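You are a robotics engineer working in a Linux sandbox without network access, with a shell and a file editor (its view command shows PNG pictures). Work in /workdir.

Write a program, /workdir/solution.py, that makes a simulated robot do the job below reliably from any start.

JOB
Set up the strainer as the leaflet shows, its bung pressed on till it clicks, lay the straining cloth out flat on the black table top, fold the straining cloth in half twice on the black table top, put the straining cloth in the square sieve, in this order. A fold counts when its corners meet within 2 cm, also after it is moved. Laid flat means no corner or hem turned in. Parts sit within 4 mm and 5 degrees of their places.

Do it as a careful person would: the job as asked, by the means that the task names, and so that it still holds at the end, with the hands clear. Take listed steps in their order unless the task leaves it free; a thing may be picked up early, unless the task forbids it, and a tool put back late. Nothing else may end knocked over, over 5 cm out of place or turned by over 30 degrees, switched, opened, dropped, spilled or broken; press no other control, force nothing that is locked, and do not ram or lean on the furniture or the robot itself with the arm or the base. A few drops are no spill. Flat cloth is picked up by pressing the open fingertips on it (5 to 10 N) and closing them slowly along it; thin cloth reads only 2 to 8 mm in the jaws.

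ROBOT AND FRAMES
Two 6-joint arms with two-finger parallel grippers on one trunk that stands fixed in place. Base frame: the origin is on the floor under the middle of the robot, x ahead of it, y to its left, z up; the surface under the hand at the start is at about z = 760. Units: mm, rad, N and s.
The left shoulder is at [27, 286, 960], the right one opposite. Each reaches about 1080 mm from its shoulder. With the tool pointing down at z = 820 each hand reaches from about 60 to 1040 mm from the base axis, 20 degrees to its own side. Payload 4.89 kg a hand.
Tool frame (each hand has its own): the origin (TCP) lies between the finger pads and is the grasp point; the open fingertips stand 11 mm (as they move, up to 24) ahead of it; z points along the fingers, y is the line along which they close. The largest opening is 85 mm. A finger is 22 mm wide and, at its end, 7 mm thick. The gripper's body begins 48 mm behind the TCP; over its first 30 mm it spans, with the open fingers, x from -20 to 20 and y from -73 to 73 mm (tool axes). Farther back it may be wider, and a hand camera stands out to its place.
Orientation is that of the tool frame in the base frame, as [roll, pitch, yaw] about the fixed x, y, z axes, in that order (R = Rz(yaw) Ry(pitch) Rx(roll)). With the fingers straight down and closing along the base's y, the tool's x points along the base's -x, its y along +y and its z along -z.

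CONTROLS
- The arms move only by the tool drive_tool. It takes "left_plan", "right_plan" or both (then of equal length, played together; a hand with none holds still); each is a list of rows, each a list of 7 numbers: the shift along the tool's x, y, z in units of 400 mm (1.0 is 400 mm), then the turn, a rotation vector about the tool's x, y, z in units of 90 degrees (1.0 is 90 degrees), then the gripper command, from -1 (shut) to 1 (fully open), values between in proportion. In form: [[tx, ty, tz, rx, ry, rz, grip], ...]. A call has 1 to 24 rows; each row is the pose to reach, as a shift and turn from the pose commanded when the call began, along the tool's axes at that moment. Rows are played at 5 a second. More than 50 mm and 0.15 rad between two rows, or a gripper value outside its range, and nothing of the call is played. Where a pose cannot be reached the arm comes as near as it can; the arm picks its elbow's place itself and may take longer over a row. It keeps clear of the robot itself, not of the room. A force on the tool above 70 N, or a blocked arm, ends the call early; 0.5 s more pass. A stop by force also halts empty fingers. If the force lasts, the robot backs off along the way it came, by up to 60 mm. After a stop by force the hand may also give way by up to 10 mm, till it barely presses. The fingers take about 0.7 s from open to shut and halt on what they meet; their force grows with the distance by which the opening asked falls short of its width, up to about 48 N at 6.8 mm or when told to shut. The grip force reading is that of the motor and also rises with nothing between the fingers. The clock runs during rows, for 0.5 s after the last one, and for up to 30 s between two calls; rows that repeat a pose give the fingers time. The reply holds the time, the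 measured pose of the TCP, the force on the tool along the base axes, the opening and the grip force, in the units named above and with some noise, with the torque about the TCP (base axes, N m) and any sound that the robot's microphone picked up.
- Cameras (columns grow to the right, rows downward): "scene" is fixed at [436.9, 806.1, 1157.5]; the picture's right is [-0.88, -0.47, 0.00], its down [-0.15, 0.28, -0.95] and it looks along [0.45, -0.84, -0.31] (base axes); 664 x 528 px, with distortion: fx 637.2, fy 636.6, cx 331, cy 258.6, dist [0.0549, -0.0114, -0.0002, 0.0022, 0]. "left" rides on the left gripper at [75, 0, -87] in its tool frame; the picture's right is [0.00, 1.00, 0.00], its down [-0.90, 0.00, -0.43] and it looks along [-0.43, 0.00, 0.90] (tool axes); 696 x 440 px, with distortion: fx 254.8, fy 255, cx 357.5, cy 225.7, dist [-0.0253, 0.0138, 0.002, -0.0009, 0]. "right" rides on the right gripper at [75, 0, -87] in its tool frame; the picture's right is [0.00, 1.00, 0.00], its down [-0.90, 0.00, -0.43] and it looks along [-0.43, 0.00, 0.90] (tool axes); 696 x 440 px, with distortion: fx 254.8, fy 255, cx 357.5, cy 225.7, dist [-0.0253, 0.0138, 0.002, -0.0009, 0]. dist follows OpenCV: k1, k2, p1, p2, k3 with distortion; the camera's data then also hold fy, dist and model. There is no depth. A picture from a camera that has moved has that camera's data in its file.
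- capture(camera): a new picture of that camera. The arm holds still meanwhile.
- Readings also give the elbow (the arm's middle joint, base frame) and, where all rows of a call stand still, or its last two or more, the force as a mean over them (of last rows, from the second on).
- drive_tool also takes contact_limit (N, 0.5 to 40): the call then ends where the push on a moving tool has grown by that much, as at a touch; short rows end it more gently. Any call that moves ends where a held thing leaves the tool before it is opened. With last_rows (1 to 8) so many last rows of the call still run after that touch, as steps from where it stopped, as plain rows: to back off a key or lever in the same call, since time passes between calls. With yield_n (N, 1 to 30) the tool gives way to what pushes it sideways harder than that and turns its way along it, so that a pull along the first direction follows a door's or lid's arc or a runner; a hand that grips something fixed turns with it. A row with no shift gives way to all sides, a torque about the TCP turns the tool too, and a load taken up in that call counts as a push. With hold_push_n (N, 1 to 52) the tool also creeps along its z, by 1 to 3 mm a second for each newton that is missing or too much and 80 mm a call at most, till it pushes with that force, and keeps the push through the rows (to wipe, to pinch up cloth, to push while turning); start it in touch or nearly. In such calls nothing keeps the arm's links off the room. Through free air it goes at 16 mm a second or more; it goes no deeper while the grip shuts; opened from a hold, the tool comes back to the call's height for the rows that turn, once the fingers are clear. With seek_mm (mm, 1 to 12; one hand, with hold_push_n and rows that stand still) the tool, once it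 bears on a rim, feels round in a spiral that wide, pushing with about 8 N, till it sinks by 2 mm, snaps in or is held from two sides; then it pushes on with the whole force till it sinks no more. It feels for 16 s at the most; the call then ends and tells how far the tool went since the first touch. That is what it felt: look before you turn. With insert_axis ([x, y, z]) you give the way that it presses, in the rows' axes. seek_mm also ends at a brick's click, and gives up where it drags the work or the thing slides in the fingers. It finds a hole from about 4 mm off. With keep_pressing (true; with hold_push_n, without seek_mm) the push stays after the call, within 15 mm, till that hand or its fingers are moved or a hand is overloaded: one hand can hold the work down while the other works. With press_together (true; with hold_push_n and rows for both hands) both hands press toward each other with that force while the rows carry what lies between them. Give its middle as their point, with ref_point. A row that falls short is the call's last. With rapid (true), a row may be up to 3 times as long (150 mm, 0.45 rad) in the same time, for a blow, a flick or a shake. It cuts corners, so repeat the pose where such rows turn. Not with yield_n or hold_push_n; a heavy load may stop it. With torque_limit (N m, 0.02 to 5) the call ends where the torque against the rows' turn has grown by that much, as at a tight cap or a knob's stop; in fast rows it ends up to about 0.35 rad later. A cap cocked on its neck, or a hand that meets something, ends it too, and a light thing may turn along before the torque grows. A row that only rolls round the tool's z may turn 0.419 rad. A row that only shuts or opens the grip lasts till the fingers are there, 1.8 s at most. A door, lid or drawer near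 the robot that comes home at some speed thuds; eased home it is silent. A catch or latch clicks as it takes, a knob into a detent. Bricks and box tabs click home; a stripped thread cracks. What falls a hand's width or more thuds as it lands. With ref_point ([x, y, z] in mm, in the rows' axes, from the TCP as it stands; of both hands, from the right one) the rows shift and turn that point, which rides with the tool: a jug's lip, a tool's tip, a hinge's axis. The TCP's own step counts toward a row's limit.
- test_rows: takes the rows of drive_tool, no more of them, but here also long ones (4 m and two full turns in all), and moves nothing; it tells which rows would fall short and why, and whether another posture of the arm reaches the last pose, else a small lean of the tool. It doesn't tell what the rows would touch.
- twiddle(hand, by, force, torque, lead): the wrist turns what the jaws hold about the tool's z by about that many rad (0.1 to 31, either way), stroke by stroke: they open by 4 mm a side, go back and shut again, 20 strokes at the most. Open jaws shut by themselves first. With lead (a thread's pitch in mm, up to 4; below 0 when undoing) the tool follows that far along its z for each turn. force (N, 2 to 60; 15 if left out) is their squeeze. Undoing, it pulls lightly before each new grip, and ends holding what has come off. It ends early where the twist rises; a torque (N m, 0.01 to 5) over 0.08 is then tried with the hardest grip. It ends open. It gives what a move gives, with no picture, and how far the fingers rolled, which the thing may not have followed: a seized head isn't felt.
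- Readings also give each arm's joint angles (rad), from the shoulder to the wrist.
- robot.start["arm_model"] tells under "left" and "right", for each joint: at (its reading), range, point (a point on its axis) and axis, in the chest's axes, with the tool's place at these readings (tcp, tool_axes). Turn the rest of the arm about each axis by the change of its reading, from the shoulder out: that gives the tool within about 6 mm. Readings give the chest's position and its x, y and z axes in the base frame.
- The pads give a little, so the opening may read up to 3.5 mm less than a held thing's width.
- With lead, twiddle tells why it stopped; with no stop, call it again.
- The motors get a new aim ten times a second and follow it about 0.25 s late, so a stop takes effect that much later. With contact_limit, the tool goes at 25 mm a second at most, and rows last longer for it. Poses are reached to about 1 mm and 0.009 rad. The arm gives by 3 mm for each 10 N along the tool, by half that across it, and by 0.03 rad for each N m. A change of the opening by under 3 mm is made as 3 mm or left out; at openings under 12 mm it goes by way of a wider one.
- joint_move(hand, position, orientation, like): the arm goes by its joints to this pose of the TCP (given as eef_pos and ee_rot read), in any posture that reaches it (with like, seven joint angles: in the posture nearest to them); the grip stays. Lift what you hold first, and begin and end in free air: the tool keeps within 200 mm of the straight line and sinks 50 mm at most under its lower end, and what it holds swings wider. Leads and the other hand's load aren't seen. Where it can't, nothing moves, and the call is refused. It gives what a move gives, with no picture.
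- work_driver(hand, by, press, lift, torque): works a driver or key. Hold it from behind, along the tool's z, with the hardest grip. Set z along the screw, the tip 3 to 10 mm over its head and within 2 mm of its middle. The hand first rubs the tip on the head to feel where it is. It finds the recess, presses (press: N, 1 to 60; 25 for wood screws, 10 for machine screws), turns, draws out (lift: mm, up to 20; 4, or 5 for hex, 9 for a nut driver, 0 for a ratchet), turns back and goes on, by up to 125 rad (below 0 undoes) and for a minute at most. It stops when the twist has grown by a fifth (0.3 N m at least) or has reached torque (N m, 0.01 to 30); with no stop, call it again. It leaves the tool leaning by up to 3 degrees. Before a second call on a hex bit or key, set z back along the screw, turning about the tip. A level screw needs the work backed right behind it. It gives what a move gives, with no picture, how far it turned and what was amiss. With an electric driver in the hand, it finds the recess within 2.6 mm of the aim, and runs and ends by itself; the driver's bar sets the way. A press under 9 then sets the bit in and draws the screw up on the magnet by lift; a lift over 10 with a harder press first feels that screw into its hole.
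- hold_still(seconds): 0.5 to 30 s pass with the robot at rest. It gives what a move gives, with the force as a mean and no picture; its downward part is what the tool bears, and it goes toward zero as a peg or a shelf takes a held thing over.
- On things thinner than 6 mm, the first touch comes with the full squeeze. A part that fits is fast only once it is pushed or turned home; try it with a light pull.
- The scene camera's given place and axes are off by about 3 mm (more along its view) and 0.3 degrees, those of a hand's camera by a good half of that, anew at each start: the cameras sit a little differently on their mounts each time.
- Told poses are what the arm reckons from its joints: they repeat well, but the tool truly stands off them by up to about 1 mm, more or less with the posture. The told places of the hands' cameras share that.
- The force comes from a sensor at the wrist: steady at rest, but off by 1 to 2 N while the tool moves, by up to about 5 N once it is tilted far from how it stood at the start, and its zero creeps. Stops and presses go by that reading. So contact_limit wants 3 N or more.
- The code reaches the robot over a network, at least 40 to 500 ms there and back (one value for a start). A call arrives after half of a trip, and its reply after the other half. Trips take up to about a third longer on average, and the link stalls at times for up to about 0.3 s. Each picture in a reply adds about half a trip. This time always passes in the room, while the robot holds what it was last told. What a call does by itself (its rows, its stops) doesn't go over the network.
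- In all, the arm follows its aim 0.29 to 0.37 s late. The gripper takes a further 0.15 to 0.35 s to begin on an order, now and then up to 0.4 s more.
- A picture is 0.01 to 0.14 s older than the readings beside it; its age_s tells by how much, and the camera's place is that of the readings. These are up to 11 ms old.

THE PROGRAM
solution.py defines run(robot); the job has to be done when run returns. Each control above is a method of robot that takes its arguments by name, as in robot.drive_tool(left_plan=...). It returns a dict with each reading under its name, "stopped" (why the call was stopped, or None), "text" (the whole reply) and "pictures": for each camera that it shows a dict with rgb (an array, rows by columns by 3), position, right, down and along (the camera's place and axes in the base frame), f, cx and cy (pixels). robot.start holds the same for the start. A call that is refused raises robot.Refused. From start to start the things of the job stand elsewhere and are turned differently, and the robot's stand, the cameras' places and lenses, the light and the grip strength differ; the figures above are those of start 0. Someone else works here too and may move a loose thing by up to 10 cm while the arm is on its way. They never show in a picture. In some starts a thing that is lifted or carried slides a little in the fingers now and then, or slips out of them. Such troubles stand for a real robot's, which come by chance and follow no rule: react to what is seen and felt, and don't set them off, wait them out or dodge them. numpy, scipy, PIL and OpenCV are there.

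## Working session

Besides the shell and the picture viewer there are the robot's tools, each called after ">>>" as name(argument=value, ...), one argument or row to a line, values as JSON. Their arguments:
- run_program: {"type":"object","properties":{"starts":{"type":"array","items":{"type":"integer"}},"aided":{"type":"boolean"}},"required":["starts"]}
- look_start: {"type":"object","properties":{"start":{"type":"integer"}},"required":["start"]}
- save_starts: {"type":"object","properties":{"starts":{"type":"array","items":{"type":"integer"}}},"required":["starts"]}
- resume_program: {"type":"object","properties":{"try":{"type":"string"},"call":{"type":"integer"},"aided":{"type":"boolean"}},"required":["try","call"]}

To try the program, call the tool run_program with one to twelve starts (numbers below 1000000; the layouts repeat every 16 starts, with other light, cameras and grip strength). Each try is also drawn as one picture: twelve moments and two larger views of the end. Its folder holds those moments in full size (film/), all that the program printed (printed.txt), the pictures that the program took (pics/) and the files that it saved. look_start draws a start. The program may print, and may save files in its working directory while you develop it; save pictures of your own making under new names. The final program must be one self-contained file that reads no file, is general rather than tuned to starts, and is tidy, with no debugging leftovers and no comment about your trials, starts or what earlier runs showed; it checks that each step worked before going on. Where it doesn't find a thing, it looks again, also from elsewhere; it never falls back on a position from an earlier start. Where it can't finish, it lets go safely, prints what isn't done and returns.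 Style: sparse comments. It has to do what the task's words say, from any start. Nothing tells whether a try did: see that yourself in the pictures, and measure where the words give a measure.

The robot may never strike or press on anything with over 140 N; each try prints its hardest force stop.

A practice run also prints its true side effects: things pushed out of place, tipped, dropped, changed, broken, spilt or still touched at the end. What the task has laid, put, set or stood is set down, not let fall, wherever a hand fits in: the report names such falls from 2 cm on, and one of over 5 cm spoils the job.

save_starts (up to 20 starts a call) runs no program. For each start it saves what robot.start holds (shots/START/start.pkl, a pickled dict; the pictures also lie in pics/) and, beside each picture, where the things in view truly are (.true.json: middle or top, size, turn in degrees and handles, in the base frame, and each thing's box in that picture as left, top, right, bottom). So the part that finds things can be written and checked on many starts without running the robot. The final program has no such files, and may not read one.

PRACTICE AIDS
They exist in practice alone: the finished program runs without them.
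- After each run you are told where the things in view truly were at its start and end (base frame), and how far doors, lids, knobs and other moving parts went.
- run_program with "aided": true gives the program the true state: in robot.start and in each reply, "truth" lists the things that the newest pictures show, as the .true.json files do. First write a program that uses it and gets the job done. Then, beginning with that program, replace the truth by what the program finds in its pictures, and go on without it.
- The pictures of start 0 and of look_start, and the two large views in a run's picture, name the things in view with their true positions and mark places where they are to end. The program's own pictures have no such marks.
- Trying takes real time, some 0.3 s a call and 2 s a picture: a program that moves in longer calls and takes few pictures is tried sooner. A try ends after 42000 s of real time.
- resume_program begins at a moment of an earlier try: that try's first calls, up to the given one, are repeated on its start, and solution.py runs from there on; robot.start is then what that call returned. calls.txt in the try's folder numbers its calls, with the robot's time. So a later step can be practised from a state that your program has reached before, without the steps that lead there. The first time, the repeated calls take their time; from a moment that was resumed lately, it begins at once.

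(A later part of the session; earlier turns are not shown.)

```bash
cd /workdir; cat dev/a_head.py; cat dev/h_cloth.py
```

```text
"""Sets up the strainer, then spreads the straining cloth, folds it twice and puts it in the sieve."""
import itertools
from contextlib import suppress
from dataclasses import dataclass

import cv2
import numpy as np
from scipy import ndimage
from scipy.optimize import least_squares
from scipy.spatial.transform import Rotation

TABLE, TABLE_DEPTH = 760.0, 800.0
HANDS = ("left", "right")
OTHER = {"left": "right", "right": "left"}
UP = np.array([0.0, 0.0, 1.0])
ARM_GAP, BODY_CLEAR = 30.0, 272.0
CAMERA_AT = np.array([75.0, 0.0, -87.0])
CAMERA_AXES = np.array([[0.0, 1.0, 0.0], [-0.9026, 0.0, -0.4305], [-0.4305, 0.0, 0.9026]])

PAN_SIDE, PAN_HEIGHT = 221.0, 60.0
NOTCHES, NOTCH_WIDTH, NOTCH_FLOOR = (-70.0, 0.0, 70.0), 13.4, 38.0
NIPPLE_TOP = 19.0
BAR_LENGTH, BAR_WIDTH, BAR_HEIGHT, HEAD_LENGTH, HEAD_WIDTH = 241.0, 11.0, 10.5, 8.0, 20.0
SIEVE_SIDE, SIEVE_HEIGHT, SIEVE_WALL, SIEVE_BITE = 208.0, 36.0, 4.0, 20.0
CLOTH_SIDE, CLOTH_HEAP, CLOTH_ROUNDS = 312.0, 75.0, 60
PLEAT, TWO_LAYERS, FOUR_LAYERS = 1.05, 1.4, 2.7
GRIP_IN, HEM_OUT = 22.0, 143.0
RAISED = np.array([20.0, 8.0, 57.0])
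STRAINER = ("sieve", "pan", "walls", "heads")
BUNG_SIZE, BUNG_SEAT = 24.0, 18.5
BOARD_HEIGHT, RAIL_HEIGHT = 8.0, 16.0
BAR_ON_RAILS = TABLE + RAIL_HEIGHT + BAR_HEIGHT / 2


class GiveUp(Exception):
    """The job can't go on."""


class Mishap(Exception):
    """A step went wrong; it may be tried again after a new look."""


class PanMoved(Mishap):
    pass


class Slipped(Mishap):
    pass


# ---------------------------------------------------------------- geometry

def wrap(a, period=2 * np.pi):
    return (a + period / 2) % period - period / 2


def unit(v):
    return np.asarray(v, float) / max(np.linalg.norm(v), 1e-9)


def norm(v):
    return float(np.linalg.norm(v))


def bearing(v):
    return float(np.arctan2(v[1], v[0]))


def toward(a):
    return np.array([np.cos(a), np.sin(a), 0.0])


def at(xy, z):
    return np.array([xy[0], xy[1], z], float)


def turn(rotvec):
    return Rotation.from_rotvec(rotvec).as_matrix()


def down(heading=0.0, lean=0.0, roll=0.0):
    """Fingers down with the camera behind them as seen along the heading.

    lean points the fingers along the heading, roll points them to its left."""
    return turn(UP * heading) @ turn([roll, 0, 0]) @ turn([0, -lean, 0]) @ np.diag([-1.0, 1.0, -1.0])


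def heading_of(R):
    return bearing(R[:, 1]) - np.pi / 2


def tip_length(opening):
    return float(np.interp(opening, [0, 20, 40, 60, 85], [24.2, 24.2, 22.7, 19.0, 11.0]))


def square(centre, yaw, side, other=None):
    half = np.array([[1, 1], [-1, 1], [-1, -1], [1, -1]]) * [side / 2, (other or side) / 2]
    return np.asarray(centre, float)[:2] + half @ turn(UP * yaw)[:2, :2].T


def box_corners(x, y, z):
    return np.array([[a, b, c] for a in x for b in y for c in z], float)



# ---------------------------------------------------------------- the cloth

def on_tips(tip, R, opening=0.0):
    """The tool's position with the lowest edge of its fingertips at the height of tip, about that point."""
    return tip - R[:, 2] * tip_length(opening) + UP * (11 * abs(R[2, 0]) + (8 + opening / 2) * abs(R[2, 1]))


def slanted(inward, slant, roll=0.0):
    """Fingers that point down and inward, one of them under the other."""
    return turn(np.cross(inward, UP) * slant) @ down(bearing(inward) - np.pi / 2) @ turn(UP * roll)


def on_lower_tip(tip, R, opening):
    """The tool's position with the lower finger's lowest edge at tip."""
    return tip + R[:, 1] * np.sign(R[2, 1]) * (opening / 2 + 8) - R[:, 2] * tip_length(opening) + UP * 11 * abs(R[2, 0])


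@dataclass
class Spot:
    """Where to pinch. The fingers close across the ridge, and the one on the side of still stays in place."""

    place: np.ndarray
    ridge: np.ndarray
    opening: float
    hem: np.ndarray = None
    still: np.ndarray = None
    cost: float = 0.0
    slant: np.ndarray = (0.0, 0.0, 0.0)
    hand: str = None
    stroke: np.ndarray = (0.0, 0.0, 0.0)
    flips: tuple = (0, np.pi)


@dataclass
class Runway:
    """Where the cloth's middle is to lie, the direction in which it is drawn there, and the hands' last lean."""

    score: float
    centre: np.ndarray
    way: np.ndarray
    lean: float


class Job(Strainer):
    """Spreads the cloth, folds it twice and lays it in the sieve."""

    def __init__(self, robot):
        super().__init__(robot)
        self.setbacks = self.near_misses = self.stalls = 0
        self.smoothed = self.widest = self.allowance = 0.0
        self.held, self.brushed = [], False
        self.spots, self.stills = {}, {}
        self.crease, self.folded, self.near_sieve = np.zeros(3), False, False
        self.rng = np.random.default_rng(0)
        self.cloth = np.array([600.0, 50.0, TABLE])

    # ------------------------------------------------------------ looking

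    def outline_in(self, views):
        zones = [self.table.zone(v, ("board",)) for v in views]
        outline = Outline.find(views, zones, [cloth_mask(v, zone) for v, zone in zip(views, zones)], self.cloth)
        if outline is not None:
            self.cloth = at(outline.middle, TABLE)
            self.table.mark("cloth", outline.points, CLOTH_HEAP)
        return outline

    def see_cloth(self):
        """The cloth's outline from above, through both hands' cameras."""
        arms = self.arms
        for attempt in range(4):
            aim = self.cloth
            poses = {h: arms.eye_pose(h, aim + [0, s * 115, 0], 0.0, 440, 95) for h, s in zip(HANDS, (1, -1))}
            poses = {h: pose or arms.home(h) for h, pose in poses.items()}
            arms.move_all({h: arms.route(h, *pose, 85.0) for h, pose in poses.items()})
            _S["tag"] = "see"
            outline = self.outline_in([arms.look(h) for h in HANDS])
            if outline is None:
                self.cloth = np.array([600.0, 50.0, TABLE])
                self.outline_in(self.overview(self.rng.uniform(-40, 40)))
            elif not outline.cut.any() or norm(self.cloth - aim) < 30 or attempt == 3:
                return outline
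        raise Mishap("the cloth can't be seen on the table")

    # ------------------------------------------------------------ moves

    def ground(self, q):
        board = morph(self.table.things["board"][0], cv2.MORPH_DILATE, 8)
        return TABLE + RAIL_HEIGHT * float(self.table.grid.value(board, q)[0])

    def obstacles(self):
        """The heights of all that a hand near the table must keep clear of."""
        heights = self.table.heights(("cloth",), 6)
        return heights - 20 * (heights <= TABLE)

    def poses_over(self, hand, spot, heights):
        arms, points, narrow = self.arms, gripper_points(spot.opening), gripper_points(20)
        place = spot.place + UP * (self.ground(spot.place) - TABLE)
        for flip, lean in itertools.product(spot.flips, (0, 0.15, 0.3, -0.15, -0.3)):
            R = turn(spot.slant) @ down(bearing(spot.ridge) + flip, lean)
            p = on_tips(place, R, spot.opening)
            end = on_tips(place + spot.stroke + self.shift(spot, R, spot.opening), R, 20)
            if all(arms.slack(hand, q, R) > 0 and arms.clearance(q, R, skin, heights) > -1 for q, skin in ((p, points), (end, narrow))):
                strain = abs(wrap(heading_of(R) - arms.azimuth(hand, p, R))) + 3 * abs(lean) + norm((p - arms.base[hand])[:2]) / 50
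                yield hand, p, R, spot, spot.cost + strain + 5 * (spot.hand == OTHER[hand])

    def reach_for(self, *plans, orders=None, within=()):
        """Brings the hands over the cloth by the first plan that works. A plan gives each hand some spots to choose from."""
        arms = self.arms
        heights = self.table.heights(("cloth", "board", *within), 8)
        for plan in plans:
            options = [option for order in orders or itertools.permutations(HANDS, len(plan)) for option in itertools.product(*(
                [pose for spot in spots for pose in self.poses_over(hand, spot, heights)] for hand, spots in zip(order, plan)))]
            crossed = [max(sum(p[1] * (1 if hand == "right" else -1) for hand, p, *_ in option), 0) * (len(plan) - 1) for option in options]
            costs = [sum(cost for *_, cost in option) + over / 10 + self.rng.normal() * self.setbacks for option, over in zip(options, crossed)]
            for option in (options[k] for k in np.argsort(costs)[:300]):
                poses = {hand: (p, R) for hand, p, R, *_ in option}
                if len(poses) == 1:
                    arms.give_way(OTHER[option[0][0]], option[0][1])
                if arms.gap({hand: (p + self.shift(spot, R, spot.opening), R) for hand, p, R, spot, _ in option}) < ARM_GAP:
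                    continue
                ways = {hand: arms.route(hand, p + UP * 60, R, spot.opening) for hand, p, R, spot, _ in option}
                if arms.reaches({hand: way + [(poses[hand][0] + UP * 10,)] for hand, way in ways.items()}):
                    log("plan", [k for k, q in enumerate(plans) if q is plan], [(hand, spot.place[:2].round(), spot.cost) for hand, _, _, spot, _ in option])
                    arms.move_all(ways)
                    self.spots = {hand: spot for hand, _, _, spot, _ in option}
                    self.stills = {hand: R.T @ self.shift(spot, R, 1) for hand, _, R, spot, _ in option}
                    return poses
        raise Mishap("no way to reach the cloth")

    @staticmethod
    def shift(spot, R, closed):
        """How the hand moves while the fingers close by so much."""
        return np.zeros(3) if spot.still is None else R[:, 1] * np.sign(R[:, 1] @ spot.still) * closed / 2

    def touch(self, poses):
        self.arms.move_all({h: [(p + UP * 14, R)] for h, (p, R) in poses.items()}, 25.0)
        self.arms.move_all({h: [(p - UP * 8, R)] for h, (p, R) in poses.items()}, 4.0, contact_limit=4)

    def press(self, openings, force, **options):
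        """Runs each hand's fingers through some openings while their tips bear on the cloth."""
        arms, paths = self.arms, {}
        for hand, steps in openings.items():
            p, R = arms.pos(hand), arms.rot(hand)
            closed = steps[0] - np.r_[steps[0], steps[:-1]]
            # Rows that don't move would each wait for the fingers.
            paths[hand] = [(p + R @ self.stills[hand] * closed[k] + R[:, 0] * 0.3 * (k % 2) * (k < len(steps) - 2), R, opening)
                           for k, opening in enumerate(steps)]
        arms.play(paths, hold_push_n=force, **options)

    def pinch(self, poses):
        arms = self.arms
        self.touch(poses)
        for _ in range(4):
            first = {h: min(self.spots[h].opening, round(arms.width(h) + 2)) for h in poses}
            closing = [85] * 4 + list(np.arange(max(first.values()) - 4, 12.5, -4)) + [0] * 5
            with suppress(Slipped):
                self.press({h: np.minimum(closing, first[h] * (first[h] > 12)) for h in poses}, 7)
                arms.move_all({h: [(arms.pos(h) + UP * 10,)] for h in poses})
                break
        log("pinched", [(h, arms.width(h)) for h in poses])
        if min(arms.width(h) for h in poses) < PLEAT:
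            self.unpinch(poses)
            raise Mishap("the fingers didn't get hold of the cloth")

    def clamp(self, hand, openings):
        arms = self.arms
        p, R = arms.pos(hand), arms.rot(hand)
        arms.play({hand: [(p + R[:, 0] * 0.3 * (k % 2 == 0), R, opening) for k, opening in enumerate(openings)]})

    def check_hold(self, hands):
        if not all(self.arms.holds(h) for h in hands):
            raise Slipped("the cloth isn't in the fingers")

    def unpinch(self, hands):
        """Sets a pinch down and opens it along the table, which takes its pleat out."""
        arms = self.arms
        widest = {h: min(max(self.spots[h].opening, 40) + 4, 85) for h in hands}
        opening = np.arange(13, max(widest.values()), 4.0)
        with suppress(Slipped):
            arms.move_all({h: [(on_tips(at(arms.tip(h), TABLE - 12), arms.rot(h)),)] for h in hands}, 4.0, contact_limit=4)
            self.press({h: np.minimum([0] * 3 + list(opening) + [85] * 3, widest[h]) for h in hands}, 4)
        if min(arms.width(h) for h in hands) < 40:
            arms.play({h: [(arms.pos(h), arms.rot(h), widest[h])] * 3 for h in hands})
        arms.move_all({h: [(arms.pos(h) + UP * 70,)] for h in hands}, 15.0)

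    def runways(self, size, lead_in, yaws, near=(520.0, 30.0), leans=(0.0,), spacing=18):
        """Places for laying down a rectangle, the best first."""
        table, grid = self.table, self.table.grid
        free = table.room(("cloth",)).astype(np.float32)
        tall = table.heights(("cloth", "board"), 10) > TABLE
        unsafe = tall | ~table.top & (grid.xy[..., 0] > table.edge + 20)
        cost = 0.05 * np.linalg.norm(grid.xy - near, axis=2)
        half = norm(size) / 2 + max(lead_in, 50) + grid.step
        window = Grid((-half, -half), (half, half), grid.step)

        def share(mask, ahead, yaw, length, width):
            kernel = window.polygon(square(toward(yaw) * ahead, yaw, length, width))
            return cv2.filter2D(mask.astype(np.float32), -1, kernel / kernel.sum())

        found = []
        for k, yaw in enumerate(yaws):
            body = window.polygon(square((0, 0), yaw, *size)).astype(np.uint8)
            score = np.minimum(cv2.erode(free, body), 45) - 600 * share(free == 0, 0, yaw, *size) - cost - 2 * k
            score -= 60 * share(unsafe, -(size[0] + lead_in) / 2, yaw, lead_in, size[1])
            score -= 200 * share(tall, size[0] / 2 - 20, yaw, 90, size[1] + 40) + 900 * share(tall, 0, yaw, *size)
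            for lean in leans:
                wrists = square(toward(yaw) * (size[0] / 2 - 14 + 266 * np.sin(lean)), yaw, 0, size[1] - (50 if lean else 20))
                room = np.min([np.linalg.norm(grid.xy + w - base[:2], axis=2) for w in wrists[1:3] for base in self.arms.base.values()], 0)
                total = score - 3 * np.maximum(BODY_CLEAR + 12 - room, 0) - 70 * (leans[0] - lean)
                for _ in range(6):
                    cell = np.unravel_index(np.argmax(total), grid.shape)
                    found.append(Runway(total[cell], at(grid.place(cell), TABLE), toward(yaw), lean))
                    total[np.linalg.norm(grid.xy - grid.place(cell), axis=2) < spacing] = -np.inf
        return sorted(found, key=lambda runway: -runway.score)

    def apart(self, tips, uprights, lean=0.0):
        """Poses on these fingertips, leaning away from each other by so much."""
        poses = {}
        for hand in HANDS:
            R = turn(np.cross(UP, unit(at(tips[hand] - tips[OTHER[hand]], 0))) * lean) @ uprights[hand]
            poses[hand] = on_tips(tips[hand], R), R
        return poses

    def spaced(self, stages):
        """Waypoints through stages of (fingertips, rotations), with the least lean that keeps the arms apart."""
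        for lean in np.arange(0, 0.65, 0.1):
            poses = [self.apart(*stage, lean) for stage in stages]
< truncated lines 333-664 >
... is None:
            return 400
        tips = {"left": held + along * (HEM_OUT - 29), "right": held}
        _, last = self.page_turn(tips, middle, along, slants[0], down(bearing(-inward), roll=slants[1]), heights)
        return 150 * (0.8 - slants[0]) + 70 * (0.7 - slants[1]) + 40 * (0.8 - last) + 300 * (not last)

    def release_crease(self, hand):
        """Opens the hand that has laid the first fold down, and draws it off."""
        arms = self.arms
        with suppress(Slipped):
            self.clamp(hand, (14, 26, 26))
        back = arms.pos(hand) + self.crease * 27
        arms.move_all({hand: [(back + UP * 12,), (back + UP * 85, down(heading_of(arms.rot(hand))), 44.0)]}, 12.0)

    def doubled_outline(self, view):
        """The doubled cloth's corners, anticlockwise from the free one on the right, and how blunt they are."""
        outline = self.outline_in([view])
        if outline is None:
            raise Mishap("the cloth can't be seen on the table")
        corners, blunt, _ = outline.quad()
        first = int(np.argmax(corners @ (np.cross(UP, self.crease) - self.crease)[:2]))
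        return [at(corner, TABLE) for corner in np.roll(corners, -first, 0)], np.roll(blunt, -first)

    def free_corners(self):
        """The doubled cloth's free corners, right and left, or None if the fold is amiss."""
        along, inward = -self.crease, np.cross(self.crease, UP)
        _S["tag"] = "half"
        (right, left, crease_end, _), blunt = self.doubled_outline(self.arms.inspect("left", self.cloth, 0.0, 420, 75))
        offset = right - at(self.arms.tip("right"), TABLE) - along * HEM_OUT + inward * GRIP_IN
        log("half", right.round(), left.round(), crease_end.round(), blunt.round(), offset.round(), norm(left - right), norm(left - crease_end))
        if (abs(norm(left - right) - CLOTH_SIDE) < 16 and -12 < norm(left - crease_end) - CLOTH_SIDE / 2 < 14
                and blunt[:2].max() < 12 and norm(offset) < 20):
            return right, left
        return None

    def shut_on(self, tip):
        """Shuts the slanted left hand while its lower finger stays at tip."""
        arms = self.arms
        R, steps = arms.rot("left"), np.r_[np.linspace(arms.width("left"), 16, 5), 8, 3, 3, 3]
        arms.play({"left": [(on_lower_tip(tip, R, before) + R[:, 0] * 0.3 * (k % 2) * (k < 6), R, opening * (opening > 12))
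                            for k, (before, opening) in enumerate(zip(steps, steps[1:]))]})

    def grip_corner(self, right, left):
        """The right hand raises the crease's end, and the left one takes the corner. Returns the free corners if it holds both layers."""
        arms, along, inward = self.arms, -self.crease, np.cross(self.crease, UP)
        held = at(arms.tip("right"), TABLE)
        slant, lean = self.tracing_slants(held, right, along, self.obstacles()) or (0.6, 0.55)
        log("slants", slant, lean)
        Q = down(bearing(-inward), roll=lean)
        raised = held + turn(UP * bearing(along)) @ RAISED
        arms.move_all({"right": [(on_tips(held + along * 2 + UP * 12, Q), Q), (raised - Q[:, 2] * tip_length(0),)]}, 8.0)
        self.check_hold(["right"])
        (near, far, *_), _ = self.doubled_outline(arms.look("left"))
        corner = far + unit(near - far) * norm(left - right)
        log("STATE raised", (corner - right).round(), (far - left).round(), state(self))
        ways = self.tracing(held, corner, along, slant, lean)
        arms.move("left", at(held + along * 170 + inward * 60, TABLE + 190), slanted(inward, 0), 44.0, step=30.0)
        arms.move_all({"left": ways["left"][:1]}, 30.0)
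        arms.move_all({h: way[:3] for h, way in ways.items()}, 12.0)
        arms.move_all({h: way[3:] for h, way in ways.items()}, 6.0)
        end = corner - along * 29 + inward * 19 + UP * 1.5
        self.shut_on(end)
        arms.move("left", arms.pos("left") + UP * 14, step=7.0)
        self.check_hold(["right"])
        _S["tag"] = "grip"
        view = arms.look("left")
        below = view.sample(view.grey, np.array([end - along * x + inward * y for x in (14, 20) for y in (0, 5)]))
        log("STATE shut", below, np.percentile(view.grey, 90), state(self))
        if arms.width("left") > TWO_LAYERS and np.median(below) < 0.35 * np.percentile(view.grey, 90):
            return corner, far
        self.withdraw()
        return None

    def turn_over(self, right, left):
        """Carries the held half over the other one, like a page, and lets go."""
        arms, inward = self.arms, unit(left - right)
        ways, _ = self.page_turn({h: arms.tip(h) for h in HANDS}, (left + right) / 2, np.cross(inward, UP),
                                 np.arccos(-arms.rot("left")[2, 2]), arms.rot("right"), self.obstacles())
        arms.move_all({h: way[:-3] for h, way in ways.items()}, 10.0)
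        log("STATE down", _, state(self))
        self.check_hold(HANDS)
        with suppress(Slipped):
            arms.play({h: [(arms.pos(h), arms.rot(h), opening) for opening in (14, 18, 18)] for h in HANDS})
        arms.move_all({h: way[-3:] for h, way in ways.items()}, 7.0)
        log("STATE off", state(self))
        self.cloth, self.crease = self.cloth + inward * CLOTH_SIDE / 4, -inward

    def fold_twice(self, corners, blunt):
        self.fold_once(corners, blunt)
        log("STATE fold1", state(self))
        self.release_crease("left")
        for _ in range(3):
            free = self.free_corners()
            if free is None:
                break
            free = self.grip_corner(*free)
            if free is not None:
                self.turn_over(*free)
                self.folded = True
                return
        self.release_crease("right")

    # ------------------------------------------------------------ into the sieve

    def sieve_floor(self):
        return self.sieve[:3] - UP * (SIEVE_HEIGHT - SIEVE_WALL)

    def mark_heads(self):
        self.table.mark("heads", square(self.pan, self.pan[2], BAR_LENGTH + 4, 2 * NOTCHES[2] + HEAD_WIDTH + 4), PAN_HEIGHT)

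    def check_sieve(self):
        """Follows a shift of the whole strainer, and seats the sieve anew if it has been unseated."""
        before, pose = self.sieve, self.measure_sieve("left", self.sieve)
        if norm(pose[:3] - before[:3]) > 1.5 or norm(pose[4:6]) > 0.025:
            self.set_pan(self.pan + np.r_[pose[:2] - before[:2], wrap(pose[3] - before[3], np.pi / 2)])
            self.recheck_covered_pan()
            self.table.things.pop("heads")
            self.sieve, self.sighting = None, pose
            self.persist("the sieve", self.fit_sieve_step, 8)
            self.mark_heads()

    def scoop(self, place, inward):
        """A fresh fold stands off the table as a roll. A slanted finger goes under it, and the jaws shut on its faces.

        The fold is then raised and the fingers slide further in, for the inner layer would drop out of a shallow grip."""
        arms, ridge = self.arms, np.cross(inward, UP)
        poses = self.reach_for(*([[Spot(place + inward * 2, ridge, 36, slant=ridge * slant)]] for slant in (0.9, 0.75, 0.6)), orders=[["left"]])
        self.touch(poses)
        arms.move("left", arms.pos("left") + UP * 0.8 + inward * (30 + 3 * self.setbacks), step=4.0)
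        self.shut_on(arms.pos("left") - on_lower_tip(np.zeros(3), arms.rot("left"), 36))
        log("STATE scooped", state(self))
        for _ in range(2):
            if not arms.holds("left"):
                break
            along = arms.rot("left")[:, 2]
            with suppress(Slipped):
                arms.move("left", arms.pos("left") + UP * 17 + inward * 4, step=6.0)
            with suppress(Slipped):
                self.clamp("left", (14, 26, 26))
            arms.move("left", arms.pos("left") - along * 17 / along[2], None, 26.0, step=5.0)
            self.clamp("left", (18, 13, 0, 0))
            log("STATE deeper", state(self, "left"))
            if arms.width("left") > FOUR_LAYERS:
                return
        self.withdraw()
        raise Mishap("the fingers didn't get hold of all layers")

    def withdraw(self):
        """Draws the slanted fingers off a fold, which sinks down behind them."""
        arms = self.arms
        along = arms.rot("left")[:, 2]
        with suppress(Slipped):
            self.clamp("left", (14, 18, 18))
        arms.move("left", arms.pos("left") - along * 36 - unit(at(along, 0)) * 4, None, 18.0, step=6.0)
        arms.move("left", arms.pos("left") + UP * 70, step=12.0)

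    def way_into_sieve(self, heading):
        """A direction, near the heading, and poses that draw the hanging cloth in over the rim so that it trails out flat."""
        arms, options = self.arms, []
        heights = self.table.heights(("cloth", *STRAINER), 25)
        points = np.vstack([gripper_points(30), box_corners((-80, 0, 80), (-25, 25), (170,))])
        stages = [(-180, 220, 0), (-180, 135, 0), (-115, 125, 0), (-75, 98, 0), (-45, 45, 0.25), (-5, 18, 0.45), (59, 9, 0.45)]
        for way in (toward(self.sieve[3] + k * np.pi / 2) for k in range(4)):
            swing, path = wrap(bearing(way) - heading), []
            for along, height, slant in stages:
                R = turn(np.cross(UP, way) * slant) @ down(heading_of(arms.rot("left")) + swing)
                path.append((on_tips(self.sieve_floor() + way * along + UP * height, R), R))
            slack = min(arms.slack("left", *pose) for pose in path)
            clear = min(arms.clearance(*pose, points, heights) for pose in path[:2])
            options.append((min(slack, 50) + min(clear, 0) - 10 * abs(swing), way, path))
        return max(options, key=lambda option: option[0])[1:]

    def put_in_sieve(self, corners):
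        k = self.crease_side(corners)
        along = at(unit(corners[k] - corners[k - 1]), 0)
        inward = np.cross(UP, along)
        self.arms.park("right")
        self.scoop(at((corners[k - 1] + corners[k]) / 2, TABLE) + along * (0, 10, -10)[self.setbacks % 3], inward)
        peek(self, "scooped")
        self.carry_in(inward)

    def carry_in(self, inward):
        arms = self.arms
        self.near_sieve = True
        way, path = self.way_into_sieve(bearing(-inward))
        upright = down(heading_of(arms.rot("left")))
        arms.move("left", on_tips(arms.tip("left") + inward * 85 + UP * 165, upright), upright, step=12.0)
        peek(self, "lifted")
        arms.move_all({"left": [(at(arms.pos("left"), path[0][0][2]),), path[0]]}, 22.0)
        arms.rest(1.0)
        self.check_hold(["left"])
        peek(self, "over")
        arms.move_all({"left": path[1:]}, 10.0)
        self.check_hold(["left"])
        peek(self, "laid")
        self.crease = way
        self.withdraw()

    def outline_in_sieve(self):
        """The outline of whatever cloth shows within the sieve's rim, or None."""
        _S["tag"] = "sieve"
        view = self.arms.inspect("left", self.sieve[:3], bearing(self.sieve[:3] - self.arms.base["left"]), 290, 75)
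        rim = np.c_[square(self.sieve, self.sieve[3], SIEVE_SIDE - 4), np.full(4, self.sieve[2])]
        zone = cv2.fillConvexPoly(np.zeros_like(view.clear), view.project(rim).astype(np.int32), 1) > 0
        pale = morph((view.tint(1) < 0.1) & (view.grey > 0.4 * np.percentile(view.grey[zone], 95)), cv2.MORPH_OPEN, 2)
        return Outline.find([view], [zone], [pale], self.sieve, self.sieve_floor()[2] + 6)

    def take_from_sieve(self, outline):
        offset = (outline.points.mean(0) - self.sieve[:2]) @ turn(UP * self.sieve[3])[:2, :2]
        spot = self.sieve_floor() + turn(UP * self.sieve[3]) @ at(np.clip(offset, -50, 50), 0)
        self.pinch(self.reach_for([[Spot(spot, toward(self.sieve[3]), 56)]], orders=[["left"]], within=STRAINER))
        self.arms.move("left", self.arms.pos("left") + UP * 330, step=20.0)
        self.put_cloth_down()

    # ------------------------------------------------------------ judging

    def is_flat(self, outline):
        """Whether the outline is the cloth's full square. Each near miss makes the test a little less strict."""
        corners, blunt, stray = outline.quad()
        lack, leeway = CLOTH_SIDE - side_lengths(corners).min(), min(self.near_misses, 2)
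        flat = (lack < 8 + leeway and blunt.max() < 7 + leeway + self.allowance and stray < 11
                and abs(outline.area / CLOTH_SIDE ** 2 - 1.015) < 0.04 and outline.cut.mean() < 0.15)
        self.near_misses += lack < 18 and not flat
        return flat

    def is_folded(self, outline):
        """Whether the outline has the size that two folds give. A layer that juts out makes it larger."""
        corners, blunt, stray = outline.quad()
        k = self.crease_side(corners)
        excess, blunt = np.roll(side_lengths(corners), 1 - k) - CLOTH_SIDE / 2, np.roll(blunt, 1 - k)
        box = np.array(cv2.minAreaRect(outline.points.astype(np.float32))[1]) - CLOTH_SIDE / 2
        shadows = outline.shadows(corners - np.outer(np.roll([1, 1, 0, 0], k - 1), self.crease[:2] * 25))
        log("box", box.round(1), excess.round(1), blunt.round(1), round(stray, 1), shadows)
        return (box.max() < 17 and box.sum() < 25 and -15 < excess.min() and excess.max() < 16 and shadows < 300
                and blunt[:2].max() < 18 and blunt[2:].max() < 12 and stray < 13 and outline.cut.mean() < 0.08)

    def crease_side(self, corners):
        """The last fold runs from corner k - 1 to corner k."""
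        return max(range(4), key=lambda k: (corners[k - 1] + corners[k]) @ self.crease[:2])

    def cloth_step(self):
        if self.near_sieve:
            outline = self.outline_in_sieve()
            if outline is not None:
                log("in sieve", side_lengths(outline.quad()[0]).round(), outline.area / (CLOTH_SIDE / 2) ** 2, outline.cut.mean(), outline.quad()[1:])
                if self.folded and self.is_folded(outline):
                    return True
                self.folded = False
                self.take_from_sieve(outline)
            self.near_sieve = False
        outline = self.see_cloth()
        corners, blunt, stray = outline.quad()
        log("quad", corners.round().tolist(), side_lengths(corners).round(), blunt.round(), round(stray, 1), round(outline.area / CLOTH_SIDE ** 2, 3), outline.cut.mean())
        if self.setbacks < 4 and self.is_flat(outline):
            log("ACT fold")
            self.smoothed, self.widest, self.held = 0.0, 0.0, []
            self.fold_twice(corners, blunt)
            self.check_sieve()
        elif self.folded and self.setbacks < 4 and self.is_folded(outline):
            log("ACT transfer")
            self.put_in_sieve(corners)
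        else:
            self.folded = False
            self.spread(outline)
        self.setbacks = 0
        return False

    def do_cloth(self):
        self.mark_heads()
        if "cloth" in self.table.things:
            self.cloth = at(self.table.grid.xy[self.table.things["cloth"][0]].mean(0), TABLE)
        self.persist("the cloth", self.cloth_step, CLOTH_ROUNDS)
```

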